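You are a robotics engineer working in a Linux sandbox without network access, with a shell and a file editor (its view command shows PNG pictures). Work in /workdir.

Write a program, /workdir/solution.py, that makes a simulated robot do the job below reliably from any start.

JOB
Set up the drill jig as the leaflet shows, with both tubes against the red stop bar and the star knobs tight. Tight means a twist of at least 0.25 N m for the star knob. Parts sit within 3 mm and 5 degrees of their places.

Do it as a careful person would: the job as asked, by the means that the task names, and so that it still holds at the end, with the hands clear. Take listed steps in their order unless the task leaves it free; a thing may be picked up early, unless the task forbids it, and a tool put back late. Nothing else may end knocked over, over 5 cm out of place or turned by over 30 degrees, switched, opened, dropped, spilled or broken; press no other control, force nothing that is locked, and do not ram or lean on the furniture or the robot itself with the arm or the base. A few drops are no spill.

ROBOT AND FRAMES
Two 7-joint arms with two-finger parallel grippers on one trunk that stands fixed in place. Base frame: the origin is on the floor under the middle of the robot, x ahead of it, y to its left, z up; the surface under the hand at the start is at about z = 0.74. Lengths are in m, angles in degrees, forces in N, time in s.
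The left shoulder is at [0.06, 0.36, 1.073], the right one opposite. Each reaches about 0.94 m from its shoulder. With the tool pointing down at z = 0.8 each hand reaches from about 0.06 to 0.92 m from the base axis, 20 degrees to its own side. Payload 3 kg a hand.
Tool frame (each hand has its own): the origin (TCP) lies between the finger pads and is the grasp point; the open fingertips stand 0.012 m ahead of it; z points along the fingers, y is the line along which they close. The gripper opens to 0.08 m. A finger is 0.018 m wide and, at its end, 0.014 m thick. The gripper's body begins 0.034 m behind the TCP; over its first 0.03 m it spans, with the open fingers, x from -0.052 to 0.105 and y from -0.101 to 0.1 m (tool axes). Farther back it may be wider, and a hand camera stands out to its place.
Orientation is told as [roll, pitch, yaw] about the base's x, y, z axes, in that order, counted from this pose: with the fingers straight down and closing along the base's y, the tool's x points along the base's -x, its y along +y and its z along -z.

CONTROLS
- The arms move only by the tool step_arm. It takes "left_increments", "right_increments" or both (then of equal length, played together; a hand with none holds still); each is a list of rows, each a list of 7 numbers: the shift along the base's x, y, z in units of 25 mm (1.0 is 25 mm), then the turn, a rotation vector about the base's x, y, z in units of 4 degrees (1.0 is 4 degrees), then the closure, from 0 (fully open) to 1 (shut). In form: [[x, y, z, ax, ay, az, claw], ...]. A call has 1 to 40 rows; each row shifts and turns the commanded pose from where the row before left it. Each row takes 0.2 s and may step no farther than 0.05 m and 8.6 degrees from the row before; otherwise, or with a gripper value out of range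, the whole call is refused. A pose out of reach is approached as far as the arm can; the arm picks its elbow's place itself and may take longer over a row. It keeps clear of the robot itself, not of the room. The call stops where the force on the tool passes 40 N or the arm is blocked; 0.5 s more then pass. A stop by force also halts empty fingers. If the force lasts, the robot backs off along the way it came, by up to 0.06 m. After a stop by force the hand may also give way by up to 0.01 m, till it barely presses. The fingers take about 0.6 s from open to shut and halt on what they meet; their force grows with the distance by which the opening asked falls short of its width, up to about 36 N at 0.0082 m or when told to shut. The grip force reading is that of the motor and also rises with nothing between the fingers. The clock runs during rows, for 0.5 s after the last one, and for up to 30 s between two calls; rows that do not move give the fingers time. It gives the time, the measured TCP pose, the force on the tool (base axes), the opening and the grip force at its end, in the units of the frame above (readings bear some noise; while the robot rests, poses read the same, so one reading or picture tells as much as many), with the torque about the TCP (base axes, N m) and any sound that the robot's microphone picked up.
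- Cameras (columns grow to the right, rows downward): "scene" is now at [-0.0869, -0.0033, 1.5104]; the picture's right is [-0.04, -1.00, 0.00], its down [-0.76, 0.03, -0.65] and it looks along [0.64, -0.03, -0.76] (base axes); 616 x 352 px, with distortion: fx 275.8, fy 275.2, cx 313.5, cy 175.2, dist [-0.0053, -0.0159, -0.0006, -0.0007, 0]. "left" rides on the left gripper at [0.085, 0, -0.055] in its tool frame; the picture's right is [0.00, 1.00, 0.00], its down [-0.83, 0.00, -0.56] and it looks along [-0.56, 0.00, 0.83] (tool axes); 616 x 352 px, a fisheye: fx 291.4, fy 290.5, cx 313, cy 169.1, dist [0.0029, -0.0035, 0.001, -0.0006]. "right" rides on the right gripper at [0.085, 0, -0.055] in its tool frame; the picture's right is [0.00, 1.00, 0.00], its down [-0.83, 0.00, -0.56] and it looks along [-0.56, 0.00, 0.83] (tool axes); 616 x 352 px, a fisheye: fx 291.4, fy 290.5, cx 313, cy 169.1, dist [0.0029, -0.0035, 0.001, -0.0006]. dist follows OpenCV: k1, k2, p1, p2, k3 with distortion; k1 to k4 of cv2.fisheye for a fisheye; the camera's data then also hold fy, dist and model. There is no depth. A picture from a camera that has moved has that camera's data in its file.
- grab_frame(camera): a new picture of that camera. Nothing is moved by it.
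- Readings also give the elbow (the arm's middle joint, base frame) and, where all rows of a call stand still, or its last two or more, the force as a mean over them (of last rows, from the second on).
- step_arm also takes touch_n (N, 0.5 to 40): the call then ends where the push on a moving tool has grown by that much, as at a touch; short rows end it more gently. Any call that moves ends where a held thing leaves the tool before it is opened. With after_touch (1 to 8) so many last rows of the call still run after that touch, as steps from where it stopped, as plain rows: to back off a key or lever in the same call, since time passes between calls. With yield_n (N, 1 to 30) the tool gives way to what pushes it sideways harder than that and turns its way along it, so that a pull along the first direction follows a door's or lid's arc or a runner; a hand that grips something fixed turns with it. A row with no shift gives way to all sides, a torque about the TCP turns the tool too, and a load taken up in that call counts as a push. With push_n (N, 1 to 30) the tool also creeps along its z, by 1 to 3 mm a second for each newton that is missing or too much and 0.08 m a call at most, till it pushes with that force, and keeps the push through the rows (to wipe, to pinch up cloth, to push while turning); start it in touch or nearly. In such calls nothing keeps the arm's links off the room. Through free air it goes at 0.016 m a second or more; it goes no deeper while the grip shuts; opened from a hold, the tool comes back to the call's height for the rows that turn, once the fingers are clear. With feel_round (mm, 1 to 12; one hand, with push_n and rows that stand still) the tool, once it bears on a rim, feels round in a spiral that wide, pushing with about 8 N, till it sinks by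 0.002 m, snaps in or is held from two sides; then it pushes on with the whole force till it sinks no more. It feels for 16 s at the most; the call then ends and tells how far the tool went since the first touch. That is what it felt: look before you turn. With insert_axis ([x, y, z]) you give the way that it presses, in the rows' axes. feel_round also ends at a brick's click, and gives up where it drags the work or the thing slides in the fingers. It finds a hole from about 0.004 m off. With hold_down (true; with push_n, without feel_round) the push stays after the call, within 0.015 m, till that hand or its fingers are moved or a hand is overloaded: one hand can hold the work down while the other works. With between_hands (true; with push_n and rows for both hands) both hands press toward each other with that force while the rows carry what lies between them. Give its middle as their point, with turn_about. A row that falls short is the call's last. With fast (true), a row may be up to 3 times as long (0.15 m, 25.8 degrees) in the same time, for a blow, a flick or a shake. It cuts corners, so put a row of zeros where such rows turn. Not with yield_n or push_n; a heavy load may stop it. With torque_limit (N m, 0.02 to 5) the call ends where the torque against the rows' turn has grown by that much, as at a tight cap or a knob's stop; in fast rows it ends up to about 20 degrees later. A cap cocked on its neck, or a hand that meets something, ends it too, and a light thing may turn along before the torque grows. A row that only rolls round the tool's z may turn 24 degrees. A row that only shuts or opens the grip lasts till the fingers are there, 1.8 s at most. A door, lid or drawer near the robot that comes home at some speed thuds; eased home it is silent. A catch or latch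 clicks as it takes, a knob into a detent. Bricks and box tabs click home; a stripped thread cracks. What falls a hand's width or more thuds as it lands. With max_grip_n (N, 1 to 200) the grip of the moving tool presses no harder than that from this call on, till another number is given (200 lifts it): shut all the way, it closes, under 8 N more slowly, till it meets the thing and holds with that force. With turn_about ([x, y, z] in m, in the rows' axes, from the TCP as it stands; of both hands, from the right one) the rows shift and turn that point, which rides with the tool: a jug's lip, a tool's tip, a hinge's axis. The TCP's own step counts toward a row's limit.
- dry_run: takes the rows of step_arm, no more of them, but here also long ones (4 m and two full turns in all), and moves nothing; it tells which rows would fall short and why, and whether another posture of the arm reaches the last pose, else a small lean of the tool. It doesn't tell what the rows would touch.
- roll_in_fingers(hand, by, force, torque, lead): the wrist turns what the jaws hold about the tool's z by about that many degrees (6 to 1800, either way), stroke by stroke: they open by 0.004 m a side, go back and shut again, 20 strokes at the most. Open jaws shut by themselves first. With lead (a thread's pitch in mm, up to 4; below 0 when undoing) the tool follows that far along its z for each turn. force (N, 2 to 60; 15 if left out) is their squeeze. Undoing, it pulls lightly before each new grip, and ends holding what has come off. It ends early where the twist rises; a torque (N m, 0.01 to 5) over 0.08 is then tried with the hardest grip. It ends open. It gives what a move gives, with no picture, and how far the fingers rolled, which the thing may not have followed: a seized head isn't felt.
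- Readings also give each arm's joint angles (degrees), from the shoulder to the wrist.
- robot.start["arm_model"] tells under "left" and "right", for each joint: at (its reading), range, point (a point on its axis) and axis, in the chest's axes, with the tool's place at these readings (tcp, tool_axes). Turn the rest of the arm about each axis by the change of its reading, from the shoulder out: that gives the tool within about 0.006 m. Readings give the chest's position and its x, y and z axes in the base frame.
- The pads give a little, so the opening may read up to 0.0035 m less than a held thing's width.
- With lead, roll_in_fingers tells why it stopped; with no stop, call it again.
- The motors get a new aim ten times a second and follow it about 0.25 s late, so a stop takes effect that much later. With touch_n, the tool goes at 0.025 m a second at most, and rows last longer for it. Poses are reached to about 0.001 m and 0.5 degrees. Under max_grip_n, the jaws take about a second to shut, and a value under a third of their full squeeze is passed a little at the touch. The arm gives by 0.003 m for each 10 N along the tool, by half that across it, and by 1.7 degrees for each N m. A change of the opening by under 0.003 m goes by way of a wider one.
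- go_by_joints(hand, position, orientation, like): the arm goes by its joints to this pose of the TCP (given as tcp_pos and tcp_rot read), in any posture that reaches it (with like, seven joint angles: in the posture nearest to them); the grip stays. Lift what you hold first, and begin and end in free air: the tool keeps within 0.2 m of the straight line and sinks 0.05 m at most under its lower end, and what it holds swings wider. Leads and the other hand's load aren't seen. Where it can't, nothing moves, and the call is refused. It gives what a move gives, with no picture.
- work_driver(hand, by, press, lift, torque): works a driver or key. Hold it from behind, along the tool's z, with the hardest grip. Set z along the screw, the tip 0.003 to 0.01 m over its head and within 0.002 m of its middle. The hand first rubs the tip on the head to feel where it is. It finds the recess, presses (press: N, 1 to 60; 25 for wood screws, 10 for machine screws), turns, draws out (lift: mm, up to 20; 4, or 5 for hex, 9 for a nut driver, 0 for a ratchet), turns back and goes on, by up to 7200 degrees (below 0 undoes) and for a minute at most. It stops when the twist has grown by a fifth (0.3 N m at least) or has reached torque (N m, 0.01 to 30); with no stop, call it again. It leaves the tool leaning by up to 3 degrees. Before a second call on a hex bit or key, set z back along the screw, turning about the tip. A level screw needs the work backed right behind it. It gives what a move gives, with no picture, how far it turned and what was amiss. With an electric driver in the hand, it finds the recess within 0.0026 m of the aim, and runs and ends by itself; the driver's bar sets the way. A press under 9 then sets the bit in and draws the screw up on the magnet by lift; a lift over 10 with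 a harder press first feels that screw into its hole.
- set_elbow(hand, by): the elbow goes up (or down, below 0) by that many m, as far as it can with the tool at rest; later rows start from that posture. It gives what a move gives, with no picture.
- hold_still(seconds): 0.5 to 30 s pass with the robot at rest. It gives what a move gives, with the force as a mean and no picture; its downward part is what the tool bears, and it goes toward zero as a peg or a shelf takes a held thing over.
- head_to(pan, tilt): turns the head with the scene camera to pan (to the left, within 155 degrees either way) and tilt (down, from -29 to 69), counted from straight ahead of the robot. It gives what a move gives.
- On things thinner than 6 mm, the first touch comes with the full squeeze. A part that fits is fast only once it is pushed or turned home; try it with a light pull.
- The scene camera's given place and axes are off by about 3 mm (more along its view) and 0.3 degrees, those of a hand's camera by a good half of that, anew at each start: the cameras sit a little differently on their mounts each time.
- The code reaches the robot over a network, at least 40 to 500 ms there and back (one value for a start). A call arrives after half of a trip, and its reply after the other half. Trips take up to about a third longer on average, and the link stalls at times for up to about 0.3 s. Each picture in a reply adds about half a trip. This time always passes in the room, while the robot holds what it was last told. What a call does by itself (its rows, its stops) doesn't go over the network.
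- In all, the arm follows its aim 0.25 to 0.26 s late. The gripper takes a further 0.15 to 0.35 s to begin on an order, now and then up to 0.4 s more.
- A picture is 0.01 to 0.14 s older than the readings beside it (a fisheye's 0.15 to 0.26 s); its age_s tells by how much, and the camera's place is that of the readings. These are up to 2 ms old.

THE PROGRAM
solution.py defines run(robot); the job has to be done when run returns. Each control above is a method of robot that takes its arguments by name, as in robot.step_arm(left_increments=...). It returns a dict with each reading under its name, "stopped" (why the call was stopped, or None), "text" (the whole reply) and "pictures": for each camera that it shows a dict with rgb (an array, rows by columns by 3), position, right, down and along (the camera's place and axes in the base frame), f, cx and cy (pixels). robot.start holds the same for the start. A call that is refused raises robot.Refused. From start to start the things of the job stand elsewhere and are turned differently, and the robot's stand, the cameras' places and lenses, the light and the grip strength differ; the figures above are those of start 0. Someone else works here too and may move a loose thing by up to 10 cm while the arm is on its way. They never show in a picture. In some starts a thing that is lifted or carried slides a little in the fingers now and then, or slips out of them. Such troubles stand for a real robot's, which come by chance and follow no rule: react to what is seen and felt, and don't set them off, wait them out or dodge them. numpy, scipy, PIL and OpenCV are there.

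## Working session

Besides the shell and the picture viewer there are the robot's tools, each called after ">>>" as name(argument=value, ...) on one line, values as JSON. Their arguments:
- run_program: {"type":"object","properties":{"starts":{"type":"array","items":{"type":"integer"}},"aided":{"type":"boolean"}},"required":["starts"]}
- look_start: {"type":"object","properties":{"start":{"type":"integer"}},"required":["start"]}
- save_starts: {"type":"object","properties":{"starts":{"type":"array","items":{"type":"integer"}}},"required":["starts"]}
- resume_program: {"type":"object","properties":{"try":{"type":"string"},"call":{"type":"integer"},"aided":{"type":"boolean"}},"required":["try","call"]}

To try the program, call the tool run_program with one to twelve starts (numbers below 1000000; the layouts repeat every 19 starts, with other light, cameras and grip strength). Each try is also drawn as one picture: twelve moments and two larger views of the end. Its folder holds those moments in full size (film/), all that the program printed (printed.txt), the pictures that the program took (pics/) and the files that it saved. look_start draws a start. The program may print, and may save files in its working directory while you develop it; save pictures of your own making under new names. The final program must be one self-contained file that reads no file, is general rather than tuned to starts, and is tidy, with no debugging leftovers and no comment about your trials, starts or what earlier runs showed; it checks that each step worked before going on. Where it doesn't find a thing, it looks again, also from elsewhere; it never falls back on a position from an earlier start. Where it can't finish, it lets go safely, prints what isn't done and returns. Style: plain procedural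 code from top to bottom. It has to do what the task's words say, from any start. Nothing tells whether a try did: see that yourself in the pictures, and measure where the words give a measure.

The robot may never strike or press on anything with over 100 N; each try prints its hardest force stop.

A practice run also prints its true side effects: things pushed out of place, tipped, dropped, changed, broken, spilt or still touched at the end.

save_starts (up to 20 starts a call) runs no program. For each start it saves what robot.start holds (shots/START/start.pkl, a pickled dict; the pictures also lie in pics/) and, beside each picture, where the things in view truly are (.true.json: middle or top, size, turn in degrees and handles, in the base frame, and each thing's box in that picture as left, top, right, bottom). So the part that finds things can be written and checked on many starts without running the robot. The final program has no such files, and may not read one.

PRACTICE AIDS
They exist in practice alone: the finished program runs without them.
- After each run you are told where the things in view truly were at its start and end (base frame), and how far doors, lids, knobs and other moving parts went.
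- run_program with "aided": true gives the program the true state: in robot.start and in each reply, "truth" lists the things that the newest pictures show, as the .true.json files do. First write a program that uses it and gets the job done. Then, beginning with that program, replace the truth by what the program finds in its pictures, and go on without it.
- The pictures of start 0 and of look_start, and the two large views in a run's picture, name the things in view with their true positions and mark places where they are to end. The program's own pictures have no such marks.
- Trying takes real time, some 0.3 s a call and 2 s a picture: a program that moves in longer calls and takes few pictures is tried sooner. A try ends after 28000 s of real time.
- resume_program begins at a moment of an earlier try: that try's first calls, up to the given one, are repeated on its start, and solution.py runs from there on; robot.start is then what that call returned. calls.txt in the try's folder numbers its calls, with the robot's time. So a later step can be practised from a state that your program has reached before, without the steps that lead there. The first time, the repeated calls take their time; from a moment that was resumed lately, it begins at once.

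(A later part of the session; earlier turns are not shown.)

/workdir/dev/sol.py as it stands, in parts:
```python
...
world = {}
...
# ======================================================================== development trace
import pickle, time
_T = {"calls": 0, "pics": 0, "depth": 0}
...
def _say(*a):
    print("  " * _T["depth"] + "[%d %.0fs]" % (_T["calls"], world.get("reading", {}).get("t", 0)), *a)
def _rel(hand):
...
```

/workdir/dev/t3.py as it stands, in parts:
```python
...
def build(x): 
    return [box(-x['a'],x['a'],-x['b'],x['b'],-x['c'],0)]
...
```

```bash
cd /workdir/dev; export OMP_NUM_THREADS=1; (python3 t18.py h1 0 2 4 8 > /tmp/a.txt 2>&1 & python3 t18.py h2 12 13 15 16 17 > /tmp/b.txt 2>&1; wait); cat /tmp/a.txt /tmp/b.txt
```

```text
[0 0s] plan  -> (saddle:looseP[718.9, 204.5, 738.5][0.0, 0.0, 142.3], {left c0.0 w44 P[718.9, 204.5, 756.0][0.0, -0.0, -127.7]}, {left c0.0 w31 P[652.7, 81.6, 772.1][0.1, -0.0, 0.1]}, True) cpu0.1
[0 0s] plan  -> (saddle:looseP[456.3, 72.6, 738.5][0.0, 0.0, 156.8], {left c0.0 w44 P[456.3, 72.6, 756.0][0.0, -0.0, -113.2]}, {left c0.0 w31 P[653.1, -78.4, 771.9][0.1, -0.0, 0.1]}, True) cpu0.0
[0 0s] plan  -> (saddle:looseP[629.2, 271.3, 738.5][0.0, -0.0, 116.6], {left c0.0 w44 P[629.2, 271.3, 756.0][-0.0, -0.0, -153.4]}, {left c0.0 w31 P[584.7, 81.4, 772.0][-0.1, 0.0, -179.9]}, True) cpu0.1
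[0 0s] plan  -> (saddle:looseP[513.7, 268.3, 738.5][0.0, -0.0, 95.4], {left c0.0 w44 P[513.7, 268.3, 756.0][-0.0, -0.0, -174.6]}, {left c0.0 w31 P[585.1, -78.6, 771.9][0.1, -0.0, 0.1]}, True) cpu0.0
[0 0s] plan  -> (stop bar:looseP[461.4, 181.1, 738.5][-0.0, -0.0, 89.5], {left c0.0 w36 P[461.4, 181.1, 780.5][-0.0, 0.0, 179.5]}, {left c0.0 w23 P[618.6, 110.0, 796.6][0.1, -0.0, 0.1]}, True) cpu0.0
[0 0s] plan  -> (tube:looseP[638.6, -298.4, 767.0][1.2, 0.0, -0.1], {right c0.0 w45 P[638.6, -298.5, 771.5][0.0, -1.2, 89.9]}, {right c0.0 w32 P[652.9, 1.6, 793.2][0.0, -0.1, 90.1]}, True) cpu0.1
[0 0s] plan  -> (tube:looseP[748.7, -340.2, 750.9][-0.7, 0.0, 169.8], {right c0.7 w45 P[748.7, -340.3, 758.4][0.0, -0.7, 79.8]}, {right c0.4 w32 P[584.9, 1.4, 796.2][0.0, -0.1, 90.1]}, True) cpu0.3
[0 0s] plan  -> (strap:looseP[734.7, 411.4, 738.5][0.0, 0.0, 149.2], {left c0.0 w46 P[734.7, 411.4, 753.5][0.0, -0.0, -120.8]}, {left c0.0 w33 P[618.8, 43.5, 812.2][0.1, -0.0, 0.1]}, True) cpu0.1
[0 0s] plan  -> (strap:looseP[429.2, 284.8, 738.5][0.0, -0.0, 174.3], {left c0.4 w46 P[429.2, 284.8, 753.5][-0.0, -0.0, -95.7]}, {left c0.0 w33 P[619.0, -40.5, 812.1][0.1, -0.0, 0.1]}, True) cpu0.0
[0 0s] plan  -> (black bush:looseP[433.9, -351.5, 738.5][-0.0, 0.0, 0.1], {right c0.5 w38 P[433.9, -351.5, 764.3][-0.0, -0.0, -74.9]}, {right c0.0 w25 P[652.8, 43.6, 827.5][-0.0, 0.0, -149.9]}, True) cpu0.1
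[0 0s] plan  -> None cpu2.9
0 black bush [-34, 42, 47.2, 0] [ 0.714 -0.069  0.748] z-axis [ 1. -0.  0.] picks 0 [] puts 72 ['left', 'right']
[0 0s] plan  -> (brass bush:looseP[747.3, -94.3, 738.5][-0.0, -0.0, 0.8], {right c0.0 w38 P[747.3, -94.3, 764.3][-0.0, 0.0, 150.8]}, {right c0.0 w25 P[653.0, -40.4, 827.4][-0.0, 0.0, -149.9]}, True) cpu0.1
[0 0s] plan  -> (brass bush:looseP[417.6, -126.4, 738.5][-0.0, 0.0, -0.3], {right c0.0 w38 P[417.6, -126.4, 764.3][0.0, -0.0, -165.3]}, {right c0.0 w25 P[585.0, -40.6, 827.4][-0.0, 0.0, -149.9]}, True) cpu0.1
[0 0s] plan  -> (star knob:looseP[550.2, -440.3, 738.5][-0.0, 0.0, -5.0], {right c0.0 w54 P[550.2, -440.3, 774.0][-0.0, -0.0, -95.0]}, {right c0.0 w41 P[618.7, 43.4, 848.7][-0.0, 0.0, -149.9]}, True) cpu0.1
[0 0s] plan  -> (star knob:looseP[436.7, -246.9, 738.5][0.0, -0.0, 2.4], {right c0.2 w54 P[436.7, -246.9, 774.0][-0.0, 0.0, 152.4]}, {right c0.0 w41 P[619.0, -40.6, 848.6][-0.0, 0.0, -149.9]}, True) cpu0.1
[0 0s] plan  -> None cpu2.3
2 saddle [34, 80, 0, 90] [0.639 0.263 0.738] z-axis [-0. -0.  1.] picks 12 ['left'] puts 0 []
2 saddle [34, 80, 0, 90] [0.62  0.048 0.738] z-axis [-0.  0.  1.] picks 20 ['left', 'right'] puts 0 []
2 saddle [34, 80, 0, 90] [ 0.557 -0.064  0.738] z-axis [0. 0. 1.] picks 24 ['left', 'right'] puts 0 []
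2 saddle [34, 80, 0, 90] [0.719 0.466 0.738] z-axis [ 0. -0.  1.] picks 12 ['left'] puts 0 []
[0 0s] plan  -> (saddle:looseP[556.5, -63.9, 737.6][-0.0, 0.0, 7.9], {right c0.0 w44 P[556.5, -63.9, 755.1][0.0, 0.0, 97.9]}, {right c1.8 w31 P[804.7, -81.6, 771.1][0.0, 0.0, 0.1]}, True) cpu0.2
[0 0s] plan  -> (saddle:looseP[639.0, 263.3, 737.6][-0.0, 0.0, 169.2], {left c0.0 w44 P[639.0, 263.3, 755.1][0.0, 0.0, -100.8]}, {left c0.0 w31 P[736.5, 78.3, 771.1][-0.0, -0.0, -179.9]}, True) cpu0.1
[0 0s] plan  -> (saddle:looseP[620.2, 48.2, 737.6][0.0, 0.0, 150.3], {right c0.0 w44 P[620.2, 48.2, 755.1][-0.0, 0.0, 60.3]}, {right c0.0 w31 P[736.7, -81.7, 771.1][-0.0, -0.0, -179.9]}, True) cpu0.1
[0 0s] plan  -> (stop bar:looseP[765.2, 214.5, 737.6][-0.0, -0.0, 97.2], {left c0.0 w36 P[765.2, 214.5, 779.6][-0.0, 0.0, -172.8]}, {left c0.0 w23 P[770.5, 106.8, 795.6][0.0, 0.0, 0.1]}, True) cpu0.1
[0 0s] plan  -> (tube:looseP[790.9, -302.1, 768.3][0.1, 0.0, 0.0], {right c0.3 w45 P[790.9, -302.1, 772.8][0.0, -0.1, 90.0]}, {right c0.7 w32 P[803.4, -1.6, 792.1][-15.0, -0.0, 90.1]}, True) cpu0.2
[0 0s] plan  -> (tube:looseP[851.0, -302.0, 768.7][-0.1, 0.0, 0.0], {right c0.6 w45 P[849.8, -302.0, 773.1][-15.0, 0.1, 90.0]}, {right c0.0 w32 P[736.6, -1.7, 792.3][0.0, -0.0, 90.1]}, True) cpu0.1
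[0 0s] plan  -> (strap:looseP[726.6, 357.4, 737.6][0.0, -0.0, 148.2], {left c0.0 w46 P[726.6, 357.4, 752.6][-0.0, -0.0, -121.8]}, {left c0.0 w33 P[770.6, 40.3, 811.3][0.0, 0.0, 0.1]}, True) cpu0.1
[0 0s] plan  -> (strap:looseP[849.5, 299.8, 737.6][0.0, 0.0, 95.9], {left c1.5 w46 P[848.3, 299.7, 755.4][-0.0, -15.0, 5.9]}, {left c1.5 w33 P[769.5, -43.7, 814.1][0.0, -15.0, 0.1]}, True) cpu0.2
[0 0s] plan  -> (black bush:looseP[606.7, 124.5, 737.6][0.0, -0.0, 0.1], {left c1.5 w38 P[607.7, 123.9, 766.4][0.0, 15.0, -29.9]}, {left c1.5 w25 P[803.5, 40.7, 829.6][-0.0, 15.0, 165.1]}, True) cpu4.0
[0 0s] plan  -> (black bush:looseP[693.8, -438.9, 737.6][-0.0, -0.0, -0.6], {right c0.0 w38 P[693.8, -438.9, 763.4][0.0, 0.0, 164.4]}, {right c0.3 w25 P[736.6, 40.3, 826.6][-0.0, -0.0, -149.9]}, True) cpu0.1
[0 0s] plan  -> (brass bush:looseP[737.2, -427.0, 737.6][-0.0, -0.0, 0.1], {right c1.5 w38 P[738.3, -427.0, 766.4][-0.0, 15.0, 0.1]}, {right c1.5 w25 P[803.5, -43.9, 829.6][-0.0, 15.0, -164.9]}, True) cpu4.0
[0 0s] plan  -> (brass bush:looseP[919.5, -180.3, 737.6][-0.0, -0.0, 0.2], {right c3.4 w38 P[916.3, -180.3, 765.3][0.0, 45.0, -179.8]}, {right c2.5 w25 P[733.5, -43.7, 828.5][-0.0, 45.0, -180.0]}, True) cpu1.8
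[0 0s] plan  -> (star knob:looseP[639.0, -68.5, 737.6][-0.0, -0.0, 26.1], {left c0.0 w54 P[639.0, -68.5, 773.1][-0.0, -0.0, -3.9]}, {left c0.0 w41 P[770.6, 40.3, 847.8][-0.0, 0.0, -29.9]}, True) cpu0.2
[0 0s] plan  -> (star knob:looseP[580.9, -332.9, 737.6][0.0, -0.0, 0.8], {right c0.0 w54 P[580.9, -332.9, 773.1][-0.0, 0.0, 150.8]}, {right c0.0 w41 P[770.7, -43.7, 847.8][-0.0, -0.0, -164.9]}, True) cpu0.1
[0 0s] plan  -> (saddle:looseP[448.4, 436.3, 738.2][-0.0, 0.0, -9.1], {left c0.1 w44 P[448.4, 436.3, 755.7][0.0, 0.0, 80.9]}, {left c0.0 w31 P[653.2, 78.6, 771.8][0.0, -0.0, -0.1]}, True) cpu0.1
[0 0s] plan  -> (saddle:looseP[524.7, 202.6, 738.2][0.0, -0.0, 131.3], {left c0.0 w44 P[524.7, 202.6, 755.7][0.0, 0.0, 41.3]}, {left c0.0 w31 P[653.0, -81.4, 771.7][0.0, -0.0, -0.1]}, True) cpu0.1
[0 0s] plan  -> (saddle:looseP[434.2, -58.7, 738.2][-0.0, 0.0, 85.2], {right c0.0 w44 P[434.2, -58.7, 755.7][0.0, 0.0, 175.2]}, {right c0.0 w31 P[585.2, 78.7, 771.8][-0.0, 0.0, 179.9]}, True) cpu0.1
[0 0s] plan  -> None cpu0.5
4 saddle [-34, -80, 0, 90] [0.714 0.018 0.738] z-axis [ 0. -0.  1.] picks 0 [] puts 26 ['left', 'right']
[0 0s] plan  -> (stop bar:looseP[456.8, 104.9, 738.2][0.0, -0.0, 128.5], {left c0.0 w36 P[456.8, 104.9, 780.2][0.0, 0.0, 38.5]}, {left c0.0 w23 P[619.2, 107.1, 796.3][0.0, -0.0, -0.1]}, True) cpu0.0
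[0 0s] plan  -> (tube:looseP[780.6, -342.2, 751.4][0.1, -0.0, 15.5], {right c0.0 w45 P[780.6, -342.2, 755.9][0.0, -0.1, 105.5]}, {right c0.0 w32 P[653.1, -1.4, 792.9][-0.0, -0.0, 89.9]}, True) cpu0.1
[0 0s] plan  -> (tube:looseP[639.3, -301.5, 768.6][0.2, -0.0, 0.1], {right c0.0 w45 P[639.3, -301.6, 773.1][0.0, -0.2, 90.1]}, {right c0.0 w32 P[585.1, -1.3, 792.9][-0.0, -0.0, 89.9]}, True) cpu0.1
[0 0s] plan  -> (strap:looseP[714.2, 483.1, 738.2][0.0, 0.0, 129.6], {left c0.0 w46 P[714.2, 483.1, 753.2][0.0, -0.0, -140.4]}, {left c0.0 w33 P[619.1, 40.6, 811.9][0.0, -0.0, -0.1]}, True) cpu0.1
[0 0s] plan  -> (strap:looseP[458.0, 328.7, 738.2][0.0, 0.0, 137.2], {left c0.1 w46 P[458.0, 328.7, 753.2][-0.0, 0.0, 47.2]}, {left c0.0 w33 P[619.0, -43.4, 811.9][0.0, -0.0, -0.1]}, True) cpu0.1
[0 0s] plan  -> (black bush:looseP[416.1, -167.9, 738.2][-0.0, 0.0, -0.3], {right c0.1 w38 P[416.1, -167.9, 764.0][0.0, 0.0, 74.7]}, {right c0.0 w25 P[653.1, 40.6, 827.2][-0.0, -0.0, 164.9]}, True) cpu0.1
[0 0s] plan  -> (black bush:looseP[584.8, -419.6, 738.2][-0.0, -0.0, 0.3], {right c0.0 w38 P[584.8, -419.6, 764.0][0.0, 0.0, 135.3]}, {right c0.0 w25 P[585.1, 40.6, 827.2][-0.0, -0.0, 164.9]}, True)/workdir/dev/sol.py:1519: UserWarning: Gimbal lock detected. Setting third angle to zero since it is not possible to uniquely determine all angles.
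  if isinstance(v, (list, tuple)): return "(" + ", ".join(_f(x) for x in v[:6]) + ")"
 cpu0.1
[0 0s] plan  -> (brass bush:looseP[632.5, -161.2, 747.4][91.4, 90.0, 0.0], {right c2.9 w38 P[631.8, -188.0, 755.3][0.0, -30.0, 88.6]}, {right c3.6 w25 P[658.6, -49.0, 828.2][0.0, 60.0, -45.0]}, True) cpu1.3
[0 0s] plan  -> None cpu3.1
4 brass bush [-34, -42, 47.2, 0] [ 0.595 -0.22   0.747] z-axis [1.  0.1 0. ] picks 0 [] puts 72 ['left', 'right']
[0 0s] plan  -> (star knob:looseP[498.4, -251.8, 743.2][0.0, -0.0, 30.7], {right c0.0 w54 P[498.4, -251.8, 778.7][-0.0, -0.0, 120.7]}, {right c0.0 w41 P[619.1, 40.6, 848.4][-0.0, -0.0, 164.9]}, True) cpu0.1
[0 0s] plan  -> (star knob:looseP[499.7, -354.0, 743.2][-0.0, -0.0, 29.0], {right c0.0 w54 P[499.7, -354.0, 778.7][-0.0, 0.0, 119.0]}, {right c0.0 w41 P[619.0, -43.4, 848.4][-0.0, -0.0, 164.9]}, True) cpu0.1
[0 0s] plan  -> (saddle:looseP[390.6, 429.6, 739.4][-0.0, 0.0, 50.7], {left c1.2 w44 P[390.6, 429.6, 756.9][-0.0, -0.0, -39.3]}, {left c0.0 w31 P[502.8, 129.7, 772.8][-0.0, 0.0, -0.0]}, True) cpu0.2
[0 0s] plan  -> (saddle:looseP[277.7, 137.5, 739.4][-0.0, 0.0, 74.9], {right c0.7 w44 P[277.7, 137.5, 756.9][0.0, 0.0, 164.9]}, {right c0.0 w31 P[502.8, -30.3, 772.9][-0.0, 0.0, -0.0]}, True) cpu0.1
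[0 0s] plan  -> (saddle:looseP[297.7, 518.1, 739.4][0.0, -0.0, 157.4], {left c2.9 w44 P[297.7, 518.1, 756.9][-0.0, -0.0, -112.6]}, {left c0.0 w31 P[434.8, 129.7, 772.8][0.0, -0.0, 180.0]}, True) cpu0.1
[0 0s] plan  -> (saddle:looseP[267.7, 249.7, 739.4][-0.0, 0.0, 157.0], {right c3.0 w44 P[267.7, 249.7, 756.9][0.0, 0.0, -113.0]}, {right c0.0 w31 P[434.8, -30.3, 773.0][0.0, -0.0, 180.0]}, True) cpu0.1
[0 0s] plan  -> (stop bar:looseP[451.7, 237.9, 739.4][-0.0, -0.0, 84.0], {left c0.1 w36 P[451.7, 237.9, 781.4][-0.0, 0.0, 174.0]}, {left c0.0 w23 P[468.8, 158.2, 797.3][-0.0, 0.0, -0.0]}, True) cpu0.0
[0 0s] plan  -> (tube:looseP[548.9, -250.6, 770.8][0.1, -0.0, -0.2], {right c0.0 w45 P[548.9, -250.7, 775.3][0.0, -0.1, 89.8]}, {right c0.0 w32 P[502.8, 49.7, 794.1][0.0, 0.0, 90.0]}, True) cpu0.1
[0 0s] plan  -> None cpu0.0
[0 0s] plan  -> (strap:looseP[391.1, 335.7, 739.4][0.0, 0.0, 150.2], {left c1.3 w46 P[391.1, 335.7, 754.4][-0.0, 0.0, 60.2]}, {left c0.0 w33 P[468.8, 91.7, 813.1][-0.0, 0.0, -0.0]}, True) cpu0.1
[0 0s] plan  -> None cpu0.4
8 strap [0, -42, 42.7, 90] [0.615 0.12  0.739] z-axis [-0.  0.  1.] picks 0 [] puts 28 ['left', 'right']
[0 0s] plan  -> (black bush:looseP[357.8, -11.7, 739.4][-0.0, 0.0, 0.7], {right c0.0 w38 P[357.8, -11.7, 765.2][0.0, -0.0, -164.3]}, {right c0.0 w25 P[502.8, 91.7, 828.4][0.0, -0.0, -135.0]}, True) cpu0.1
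[0 0s] plan  -> (black bush:looseP[652.9, -236.0, 739.4][0.0, -0.0, -0.5], {right c0.0 w38 P[652.9, -236.0, 765.2][0.0, -0.0, -30.5]}, {right c0.0 w25 P[434.8, 91.7, 828.4][0.0, -0.0, -135.0]}, True) cpu0.1
[0 0s] plan  -> (brass bush:looseP[333.3, 60.0, 739.4][-0.0, 0.0, -0.2], {right c0.0 w38 P[333.3, 60.0, 765.2][-0.0, -0.0, -120.2]}, {right c0.0 w25 P[502.8, 7.7, 828.4][0.0, -0.0, -150.0]}, True) cpu0.1
[0 0s] plan  -> (brass bush:looseP[608.6, -8.4, 739.4][-0.0, -0.0, -0.7], {right c0.0 w38 P[608.6, -8.4, 765.2][0.0, 0.0, -165.7]}, {right c0.0 w25 P[434.8, 7.7, 828.4][0.0, -0.0, -135.0]}, True) cpu0.1
[0 0s] plan  -> (star knob:looseP[303.6, -107.8, 739.4][0.0, 0.0, 4.2], {left c0.2 w54 P[303.6, -107.8, 774.9][-0.0, 0.0, -145.8]}, {left c0.0 w41 P[468.8, 91.7, 849.6][-0.0, 0.0, 60.0]}, True) cpu0.1
[0 0s] plan  -> (star knob:looseP[271.8, -221.4, 739.4][-0.0, -0.0, 53.2], {left c2.4 w54 P[271.8, -221.4, 774.9][0.0, 0.0, -156.8]}, {left c0.0 w41 P[468.8, 7.7, 849.6][-0.0, 0.0, 45.0]}, True) cpu0.1
/workdir/dev/sol.py:1519: UserWarning: Gimbal lock detected. Setting third angle to zero since it is not possible to uniquely determine all angles.
  if isinstance(v, (list, tuple)): return "(" + ", ".join(_f(x) for x in v[:6]) + ")"
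[0 0s] plan  -> (saddle:looseP[381.1, 214.3, 738.2][-0.0, 0.0, 4.5], {left c0.8 w44 P[381.1, 214.3, 755.7][-0.0, -0.0, -85.5]}, {left c0.0 w31 P[604.7, 80.4, 771.7][0.0, 0.0, 180.0]}, True) cpu0.1
[0 0s] plan  -> (saddle:looseP[596.6, 332.8, 738.2][-0.0, -0.0, 87.3], {left c0.0 w44 P[596.6, 332.8, 755.7][0.0, -0.0, -2.7]}, {left c0.0 w31 P[604.7, -79.6, 771.8][-0.0, -0.0, -0.0]}, True) cpu0.1
[0 0s] plan  -> (saddle:looseP[513.9, 313.8, 738.2][-0.0, 0.0, 36.0], {left c0.0 w44 P[513.9, 313.8, 755.7][-0.0, -0.0, -54.0]}, {left c0.0 w31 P[536.7, 80.4, 771.7][0.0, 0.0, 180.0]}, True) cpu0.1
[0 0s] plan  -> (saddle:looseP[375.7, -42.3, 738.2][-0.0, -0.0, 99.1], {left c0.0 w44 P[375.7, -42.3, 755.7][0.0, -0.0, 9.1]}, {left c0.0 w31 P[536.7, -79.6, 771.8][0.0, 0.0, 180.0]}, True) cpu0.0
[0 0s] plan  -> (stop bar:looseP[669.8, 191.6, 738.2][0.0, -0.0, 88.9], {left c0.0 w36 P[669.8, 191.6, 780.2][0.0, 0.0, -1.1]}, {left c0.0 w23 P[570.7, 108.9, 796.2][0.0, 0.0, 180.0]}, True) cpu0.1
[0 0s] plan  -> (tube:looseP[650.8, -299.9, 771.1][-0.5, 0.0, -0.2], {right c0.3 w45 P[650.8, -299.9, 775.6][0.0, 0.5, 89.8]}, {right c0.0 w32 P[604.7, 0.4, 792.9][-0.0, 0.0, 90.0]}, True) cpu0.1
[0 0s] plan  -> (tube:looseP[590.9, -300.2, 770.1][-0.3, 0.0, -0.1], {right c0.0 w45 P[590.9, -300.2, 774.6][0.0, 0.3, 89.9]}, {right c0.0 w32 P[536.7, 0.4, 792.9][-0.0, 0.0, 90.0]}, True) cpu0.1
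[0 0s] plan  -> None cpu0.7
12 strap [0, 42, 42.7, 90] [0.778 0.321 0.738] z-axis [-0.  0.  1.] picks 0 [] puts 36 ['left', 'right']
12 strap [0, 42, 42.7, 90] [0.703 0.054 0.738] z-axis [-0.  0.  1.] picks 0 [] puts 36 ['left', 'right']
[0 0s] plan  -> None cpu0.7
12 strap [0, -42, 42.7, 90] [0.778 0.321 0.738] z-axis [-0.  0.  1.] picks 0 [] puts 36 ['left', 'right']
12 strap [0, -42, 42.7, 90] [0.703 0.054 0.738] z-axis [-0.  0.  1.] picks 0 [] puts 36 ['left', 'right']
[0 0s] plan  -> (black bush:looseP[515.8, -487.2, 738.2][-0.0, -0.0, -0.2], {right c0.0 w38 P[515.8, -487.2, 764.0][0.0, 0.0, 164.8]}, {right c0.0 w25 P[604.7, 42.4, 827.2][-0.0, -0.0, -45.0]}, True) cpu0.1
[0 0s] plan  -> (black bush:looseP[438.2, -396.0, 747.4][86.6, 90.0, 0.0], {right c2.9 w38 P[439.6, -420.4, 754.6][-0.0, 45.0, -86.6]}, {right c2.6 w25 P[543.9, 42.4, 825.9][0.1, -45.0, 180.0]}, True) cpu0.7
[0 0s] plan  -> (brass bush:looseP[419.6, 1.8, 738.2][-0.0, 0.0, -1.3], {left c0.0 w38 P[419.6, 1.8, 764.0][0.0, 0.0, 43.7]}, {left c0.0 w25 P[604.7, -41.6, 827.3][0.0, -0.0, -135.0]}, True) cpu0.1
[0 0s] plan  -> None cpu3.3
12 brass bush [-34, -42, 47.2, 0] [ 0.471 -0.16   0.761] z-axis [ 0. -0. -1.] picks 0 [] puts 186 ['left', 'right']
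[0 0s] plan  -> (star knob:looseP[449.8, -250.5, 743.2][-0.0, -0.0, 30.1], {right c0.1 w54 P[449.8, -250.5, 778.7][0.0, -0.0, -59.9]}, {right c0.0 w41 P[570.7, 42.4, 848.4][-0.0, -0.0, -45.0]}, True) cpu0.1
[0 0s] plan  -> (star knob:looseP[574.8, -497.4, 738.2][-0.0, -0.0, 16.4], {right c0.0 w54 P[574.8, -497.4, 773.7][-0.0, 0.0, 166.4]}, {right c0.0 w41 P[570.7, -41.6, 848.5][-0.0, -0.0, -60.0]}, True) cpu0.1
[0 0s] plan  -> (saddle:looseP[604.2, 297.8, 739.0][-0.0, -0.0, 6.2], {left c0.0 w44 P[604.2, 297.8, 756.5][0.0, -0.0, -83.8]}, {left c0.0 w31 P[655.0, 180.2, 772.5][-0.0, 0.0, 0.0]}, True) cpu0.1
[0 0s] plan  -> (saddle:looseP[596.5, 447.4, 739.0][0.0, 0.0, 154.3], {left c0.0 w44 P[596.5, 447.4, 756.5][0.0, -0.0, -115.7]}, {left c0.0 w31 P[655.0, 20.2, 772.5][-0.0, 0.0, 0.0]}, True) cpu0.1
[0 0s] plan  -> None cpu1.0
13 saddle [-34, 80, 0, 90] [0.73  0.129 0.739] z-axis [-0. -0.  1.] picks 0 [] puts 24 ['left', 'right']
13 saddle [-34, 80, 0, 90] [0.84  0.398 0.739] z-axis [-0.  0.  1.] picks 0 [] puts 24 ['left', 'right']
[0 0s] plan  -> None cpu1.0
13 saddle [-34, -80, 0, 90] [0.73  0.129 0.739] z-axis [-0. -0.  1.] picks 0 [] puts 28 ['left', 'right']
13 saddle [-34, -80, 0, 90] [0.84  0.398 0.739] z-axis [-0.  0.  1.] picks 0 [] puts 28 ['left', 'right']
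[0 0s] plan  -> (stop bar:looseP[766.8, 282.8, 739.0][-0.0, -0.0, 20.2], {left c0.0 w36 P[766.8, 282.8, 781.0][0.0, -0.0, -69.8]}, {left c0.0 w23 P[621.0, 208.7, 797.0][-0.0, 0.0, 0.0]}, True) cpu0.1
[0 0s] plan  -> (tube:looseP[640.8, -199.7, 770.9][-0.2, 0.0, -0.1], {right c0.3 w45 P[640.8, -199.7, 775.4][-0.0, 0.2, 89.9]}, {right c0.0 w32 P[655.0, 100.2, 793.7][0.0, 0.0, 90.0]}, True) cpu0.1
[0 0s] plan  -> (tube:looseP[701.1, -200.0, 769.6][0.1, 0.0, -0.2], {right c0.0 w45 P[701.1, -200.0, 774.1][0.0, -0.1, 89.8]}, {right c0.0 w32 P[587.0, 100.2, 793.7][0.0, 0.0, 90.0]}, True) cpu0.1
[0 0s] plan  -> (strap:looseP[638.3, 609.4, 739.0][-0.0, 0.0, 34.8], {left c0.0 w46 P[638.3, 609.4, 754.0][-0.0, -0.0, -55.2]}, {left c0.0 w33 P[621.0, 142.2, 812.7][-0.0, 0.0, 0.0]}, True) cpu0.1
[0 0s] plan  -> (strap:looseP[518.4, 302.1, 739.0][0.0, -0.0, 123.6], {left c2.5 w46 P[521.0, 303.9, 755.7][0.0, 45.0, 33.6]}, {left c3.4 w33 P[624.2, 58.2, 814.4][-0.0, 45.0, 0.0]}, True) cpu0.1
[0 0s] plan  -> (black bush:looseP[404.2, -53.1, 739.0][-0.0, -0.0, -0.5], {left c0.0 w38 P[404.2, -53.1, 764.8][0.0, -0.0, -135.5]}, {left c0.0 w25 P[655.0, 142.2, 828.0][-0.0, 0.0, -45.0]}, True) cpu0.1
[0 0s] plan  -> None cpu3.5
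13 black bush [-34, 42, 47.2, 0] [ 0.51  -0.352  0.762] z-axis [ 0.  0. -1.] picks 0 [] puts 72 ['left', 'right']
[0 0s] plan  -> (brass bush:looseP[463.0, 22.7, 739.0][0.0, 0.0, 0.7], {left c0.0 w38 P[463.0, 22.7, 764.8][-0.0, -0.0, -134.3]}, {left c0.0 w25 P[655.0, 58.2, 828.0][-0.0, 0.0, -45.0]}, True) cpu0.1
[0 0s] plan  -> (brass bush:looseP[500.5, -219.9, 744.0][-0.0, -0.0, 0.0], {right c0.0 w38 P[500.5, -219.9, 769.8][0.0, 0.0, -165.0]}, {right c0.0 w25 P[587.0, 58.2, 828.0][-0.0, -0.0, -150.0]}, True) cpu0.1
[0 0s] plan  -> (star knob:looseP[508.1, -335.5, 739.0][-0.0, 0.0, 47.8], {right c0.0 w54 P[508.1, -335.5, 774.5][0.0, 0.0, 77.8]}, {right c0.8 w41 P[621.0, 142.2, 849.2][-0.0, -0.0, -135.0]}, True) cpu0.1
[0 0s] plan  -> (star knob:looseP[427.6, -169.4, 739.0][0.0, -0.0, 26.8], {right c0.0 w54 P[427.6, -169.4, 774.5][-0.0, 0.0, 176.8]}, {right c0.0 w41 P[621.0, 58.2, 849.2][-0.0, -0.0, -150.0]}, True) cpu0.1
[0 0s] plan  -> (saddle:looseP[427.0, 374.6, 738.9][0.0, 0.0, 127.4], {left c0.6 w44 P[427.0, 374.6, 756.4][-0.0, 0.0, 37.4]}, {left c0.0 w31 P[653.8, 131.7, 772.5][0.0, 0.0, 0.0]}, True) cpu0.1
[0 0s] plan  -> (saddle:looseP[749.5, 376.1, 738.9][-0.0, -0.0, 27.3], {left c0.0 w44 P[749.5, 376.1, 756.4][0.0, -0.0, -62.7]}, {left c0.0 w31 P[653.8, -28.3, 772.4][0.0, 0.0, 0.0]}, True) cpu0.1
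[0 0s] plan  -> None cpu1.0
15 saddle [-34, 80, 0, 90] [0.756 0.191 0.739] z-axis [ 0. -0.  1.] picks 0 [] puts 23 ['left', 'right']
15 saddle [-34, 80, 0, 90] [0.526 0.218 0.739] z-axis [0. 0. 1.] picks 0 [] puts 24 ['left', 'right']
[0 0s] plan  -> None cpu0.9
15 saddle [-34, -80, 0, 90] [0.756 0.191 0.739] z-axis [ 0. -0.  1.] picks 0 [] puts 28 ['left', 'right']
15 saddle [-34, -80, 0, 90] [0.526 0.218 0.739] z-axis [0. 0. 1.] picks 0 [] puts 28 ['left', 'right']
[0 0s] plan  -> (stop bar:looseP[657.1, 280.9, 738.9][-0.0, -0.0, 78.7], {left c0.0 w36 P[657.1, 280.9, 780.9][0.0, -0.0, -11.3]}, {left c0.0 w23 P[619.8, 160.1, 797.0][0.0, 0.0, 0.0]}, True) cpu0.1
[0 0s] plan  -> (tube:looseP[765.6, -312.2, 753.5][0.2, 0.0, 134.3], {right c0.0 w45 P[765.6, -312.2, 758.0][0.0, 0.2, 44.3]}, {right c0.0 w32 P[653.8, 51.6, 793.6][-0.0, -0.0, 90.0]}, True) cpu0.1
[0 0s] plan  -> (tube:looseP[639.6, -248.5, 770.0][0.1, 0.0, -0.1], {right c0.0 w45 P[639.6, -248.5, 774.5][0.0, -0.1, 89.9]}, {right c0.0 w32 P[585.8, 51.6, 793.7][-0.0, -0.0, 90.0]}, True) cpu0.1
[0 0s] plan  -> (strap:looseP[530.7, 533.9, 738.9][0.0, 0.0, 54.5], {left c0.0 w46 P[530.7, 533.9, 753.9][-0.0, 0.0, -35.5]}, {left c0.0 w33 P[619.8, 93.6, 812.7][0.0, 0.0, 0.0]}, True) cpu0.1
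[0 0s] plan  -> (strap:looseP[555.6, 354.0, 738.9][-0.0, 0.0, 62.9], {left c0.0 w46 P[555.6, 354.0, 753.9][-0.0, -0.0, -27.1]}, {left c0.0 w33 P[619.8, 9.6, 812.6][0.0, 0.0, 0.0]}, True) cpu0.1
[0 0s] plan  -> (black bush:looseP[782.5, -155.5, 738.9][0.0, -0.0, 0.6], {right c0.0 w38 P[782.5, -155.5, 764.7][0.0, -0.0, -29.4]}, {right c0.0 w25 P[653.8, 93.6, 827.9][-0.0, 0.0, -45.0]}, True) cpu0.1
[0 0s] plan  -> (black bush:looseP[437.6, 137.1, 738.9][0.0, 0.0, -0.3], {left c0.0 w38 P[437.6, 137.1, 764.7][-0.0, -0.0, -165.3]}, {left c0.0 w25 P[585.8, 93.6, 828.0][0.0, 0.0, 45.0]}, True) cpu0.1
[0 0s] plan  -> (brass bush:looseP[776.8, -50.0, 738.9][0.0, -0.0, 0.0], {right c0.4 w38 P[776.8, -50.0, 764.7][-0.0, -0.0, 30.0]}, {right c0.0 w25 P[653.8, 9.6, 827.9][-0.0, 0.0, -45.0]}, True) cpu0.1
[0 0s] plan  -> (brass bush:looseP[522.0, -86.6, 748.1][179.3, 90.0, 0.0], {left c3.4 w38 P[494.4, -86.9, 755.3][0.0, 45.0, -179.3]}, {left c3.0 w25 P[592.7, 11.5, 829.8][-0.0, -45.0, -165.0]}, True) cpu0.7
[0 0s] plan  -> (star knob:looseP[493.5, -380.3, 738.9][0.0, 0.0, 39.5], {right c0.0 w54 P[493.5, -380.3, 774.4][0.0, 0.0, 69.5]}, {right c0.0 w41 P[619.8, 93.6, 849.2][-0.0, 0.0, -45.0]}, True) cpu0.1
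[0 0s] plan  -> (star knob:looseP[498.4, -199.0, 743.9][-0.0, 0.0, 30.6], {right c0.0 w54 P[498.4, -199.0, 779.4][0.0, 0.0, 120.6]}, {right c0.0 w41 P[619.8, 9.6, 849.1][-0.0, 0.0, -60.0]}, True) cpu0.1
[0 0s] plan  -> (saddle:looseP[763.9, -68.5, 739.2][0.0, -0.0, 87.5], {right c0.0 w44 P[763.9, -68.5, 756.7][0.0, 0.0, -2.5]}, {right c0.0 w31 P[652.9, 81.0, 772.7][0.0, 0.0, -0.2]}, True) cpu0.1
[0 0s] plan  -> (saddle:looseP[533.9, 322.2, 739.2][-0.0, -0.0, 44.0], {left c0.0 w44 P[533.9, 322.2, 756.7][0.0, -0.0, -46.0]}, {left c0.0 w31 P[652.4, -79.0, 772.6][0.0, 0.0, -0.2]}, True) cpu0.1
[0 0s] plan  -> (saddle:looseP[484.1, -10.1, 739.2][-0.0, -0.0, 112.4], {right c0.0 w44 P[484.1, -10.1, 756.7][-0.0, 0.0, -157.6]}, {right c0.0 w31 P[584.9, 81.2, 772.7][-0.0, -0.0, 179.8]}, True) cpu0.1
[0 0s] plan  -> (saddle:looseP[578.2, 463.7, 739.2][-0.0, -0.0, 159.5], {left c0.0 w44 P[578.2, 463.7, 756.7][0.0, -0.0, 69.5]}, {left c0.0 w31 P[584.4, -78.8, 772.6][0.0, 0.0, -0.2]}, True) cpu0.1
[0 0s] plan  -> (stop bar:looseP[685.9, 231.5, 739.2][0.0, -0.0, 71.0], {left c0.0 w36 P[685.9, 231.5, 781.2][0.0, 0.0, -19.0]}, {left c0.0 w23 P[619.0, 109.6, 797.2][0.0, 0.0, -0.2]}, True) cpu0.1
[0 0s] plan  -> (tube:looseP[762.3, -333.9, 753.6][-0.1, 0.2, 1.0], {right c0.0 w45 P[762.3, -333.9, 758.1][0.0, 0.1, 91.0]}, {right c0.0 w32 P[652.6, 1.0, 793.8][0.0, -0.0, 89.8]}, True) cpu0.1
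[0 0s] plan  -> (tube:looseP[638.5, -299.3, 769.9][0.1, 0.0, -0.1], {right c0.0 w45 P[638.5, -299.4, 774.4][0.0, -0.1, 89.9]}, {right c0.0 w32 P[584.6, 1.2, 793.9][0.0, -0.0, 89.8]}, True) cpu0.1
[0 0s] plan  -> (strap:looseP[464.2, 108.0, 739.2][0.0, 0.0, 99.2], {left c0.0 w46 P[464.2, 108.0, 754.2][-0.0, 0.0, 9.2]}, {left c0.0 w33 P[618.8, 43.1, 812.9][0.0, 0.0, -0.2]}, True) cpu0.1
[0 0s] plan  -> None cpu0.4
16 strap [0, -42, 42.7, 90] [0.821 0.299 0.739] z-axis [0. 0. 1.] picks 0 [] puts 28 ['left', 'right']
[0 0s] plan  -> (black bush:looseP[478.2, -425.7, 739.2][-0.0, -0.0, 0.5], {right c0.0 w38 P[478.2, -425.7, 765.0][0.0, 0.0, 165.5]}, {right c0.0 w25 P[652.8, 43.0, 828.2][0.0, 0.0, -45.2]}, True) cpu0.1
[0 0s] plan  -> (black bush:looseP[721.5, -148.6, 739.2][-0.0, -0.0, 0.1], {right c0.0 w38 P[721.5, -148.6, 765.0][0.0, -0.0, -44.9]}, {right c0.0 w25 P[584.8, 43.2, 828.2][0.0, 0.0, -45.2]}, True) cpu0.1
[0 0s] plan  -> (brass bush:looseP[397.2, -240.3, 739.2][0.0, 0.0, -0.2], {right c0.8 w38 P[397.2, -240.3, 765.0][-0.0, -0.0, -165.2]}, {right c0.0 w25 P[652.5, -41.0, 828.1][0.0, 0.0, -45.2]}, True) cpu0.1
[0 0s] plan  -> (brass bush:looseP[691.4, -337.9, 743.2][-0.0, -0.0, 0.4], {right c1.0 w38 P[691.4, -337.9, 769.0][-0.0, 0.0, 90.4]}, {right c0.0 w25 P[584.5, -40.8, 828.1][0.0, 0.0, -45.2]}, True) cpu0.1
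[0 0s] plan  -> (star knob:looseP[497.0, -249.5, 744.2][-0.0, -0.0, 30.9], {right c0.0 w54 P[497.0, -249.5, 779.7][-0.0, 0.0, 120.9]}, {right c0.0 w41 P[618.8, 43.1, 849.4][0.0, 0.0, -45.2]}, True) cpu0.1
[0 0s] plan  -> (star knob:looseP[546.4, -403.4, 739.2][0.0, -0.0, 47.1], {right c0.0 w54 P[546.4, -403.4, 774.7][0.0, -0.0, 77.1]}, {right c0.0 w41 P[618.5, -40.9, 849.3][0.0, 0.0, -60.2]}, True) cpu0.1
[0 0s] plan  -> (saddle:looseP[724.0, 444.7, 738.9][0.0, 0.0, 147.3], {left c0.0 w44 P[724.0, 444.7, 756.4][0.0, -0.0, -122.7]}, {left c0.0 w31 P[705.4, 129.9, 772.5][-0.1, -0.0, 180.0]}, True) cpu0.1
[0 0s] plan  -> (saddle:looseP[478.9, -0.6, 738.9][0.0, 0.0, 2.6], {left c0.3 w44 P[478.9, -0.6, 756.4][-0.0, 0.0, -87.4]}, {left c0.0 w31 P[705.4, -30.1, 772.3][0.1, 0.0, -0.0]}, True) cpu0.1
[0 0s] plan  -> (saddle:looseP[557.3, 346.6, 738.9][0.0, 0.0, 97.3], {left c0.0 w44 P[557.3, 346.6, 756.4][0.0, -0.0, -172.7]}, {left c0.0 w31 P[637.4, 129.9, 772.5][-0.1, -0.0, 180.0]}, True) cpu0.1
[0 0s] plan  -> (saddle:looseP[598.8, 238.4, 738.9][-0.0, -0.0, 63.6], {left c1.0 w38 P[598.8, 238.4, 756.4][0.0, -0.0, -26.4]}, {left c0.0 w31 P[637.4, -30.1, 772.3][-0.1, -0.0, 180.0]}, True) cpu0.1
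[0 0s] plan  -> None cpu1.2
17 stop bar [0, 108.5, 0, 90] [0.85  0.068 0.739] z-axis [-0. -0.  1.] picks 0 [] puts 41 ['left', 'right']
[0 0s] plan  -> (tube:looseP[691.4, -250.6, 770.2][-0.0, 0.0, 0.0], {right c1.2 w39 P[691.4, -250.6, 774.7][0.0, -0.0, -90.0]}, {right c0.0 w32 P[705.4, 49.9, 793.6][0.0, -0.1, 90.0]}, True) cpu0.1
[0 0s] plan  -> (tube:looseP[754.3, -354.3, 762.2][8.2, -0.3, 1.8], {right c0.2 w45 P[754.3, -354.9, 766.7][0.0, -8.2, 91.9]}, {right c0.0 w32 P[637.4, 49.9, 793.6][0.0, -0.1, 90.0]}, True) cpu0.1
[0 0s] plan  -> (strap:looseP[835.3, 337.3, 738.9][-0.0, 0.0, -0.3], {left c0.2 w46 P[835.3, 337.3, 753.9][-0.0, -0.0, -90.3]}, {left c0.0 w33 P[671.4, 91.9, 812.6][-0.1, -0.0, 180.0]}, True) cpu0.1
[0 0s] plan  -> (strap:looseP[720.2, 276.5, 738.9][0.0, -0.0, 144.1], {left c0.0 w46 P[720.2, 276.5, 753.9][-0.0, -0.0, -125.9]}, {left c0.0 w33 P[671.4, 7.9, 812.6][-0.1, -0.0, 180.0]}, True) cpu0.1
[0 0s] plan  -> (black bush:looseP[537.5, 15.4, 738.9][-0.0, 0.0, -0.9], {left c0.0 w38 P[537.5, 15.4, 764.7][-0.0, -0.0, -150.9]}, {left c0.0 w25 P[705.4, 91.8, 827.9][-0.0, 0.0, -135.0]}, True) cpu0.1
[0 0s] plan  -> (black bush:looseP[499.1, -173.5, 738.9][-0.0, -0.0, 1.6], {right c0.0 w38 P[499.1, -173.5, 764.7][0.0, 0.0, 151.6]}, {right c0.0 w25 P[637.4, 91.9, 828.0][0.0, -0.0, 30.0]}, True) cpu0.1
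[0 0s] plan  -> (brass bush:looseP[477.6, -263.0, 738.9][-0.0, -0.0, -0.6], {right c0.0 w38 P[477.6, -263.0, 764.7][0.0, -0.0, -165.6]}, {right c0.0 w25 P[705.4, 7.8, 827.9][0.0, -0.0, 30.0]}, True) cpu0.1
[0 0s] plan  -> (brass bush:looseP[645.4, -255.6, 738.9][0.0, 0.0, -1.1], {right c2.3 w38 P[645.4, -255.6, 764.7][-0.0, -0.0, 178.9]}, {right c0.0 w25 P[637.4, 7.9, 827.9][0.0, -0.0, 30.0]}, True) cpu0.1
[0 0s] plan  -> (star knob:looseP[490.9, -112.5, 738.9][0.0, -0.0, 53.3], {right c0.0 w54 P[490.9, -112.5, 774.4][-0.0, 0.0, -156.7]}, {right c0.0 w41 P[671.4, 91.8, 849.1][0.0, -0.0, 30.0]}, True) cpu0.1
[0 0s] plan  -> (star knob:looseP[546.0, -239.7, 743.9][0.0, -0.0, 31.7], {right c0.0 w54 P[546.0, -239.7, 779.4][-0.0, 0.0, -178.3]}, {right c0.0 w41 P[671.4, 7.8, 849.1][0.0, -0.0, 30.0]}, True) cpu0.1
```

```bash
cd /workdir; cat > dev/build.sh <<'EOF'
#!/bin/bash
# usage: build.sh [extra files...]
cd /workdir; cat src/*.py > dev/sol.py; cat src/*.py "$@" > solution.py; python3 -c "import ast;ast.parse(open('solution.py').read())"
EOF
python3 - <<'EOF'
s=open('/workdir/dev/trace.py').read()
s=s.replace('''    print("  " * _T["depth"] + "[%d %.0fs]" % (_T["calls"], world.get("reading", {}).get("t", 0)), *a)''','''    with open("log.txt", "a") as f:
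        print("  " * _T["depth"] + "[%d %.0fs]" % (_T["calls"], world.get("reading", {}).get("t", 0)), *a, file=f)''')
s=s.replace("import pickle, time","import pickle, time, warnings\nwarnings.simplefilter('ignore')")
open('/workdir/dev/trace.py','w').write(s)
EOF
dev/build.sh dev/trace.py
```

```text
(no output)
```

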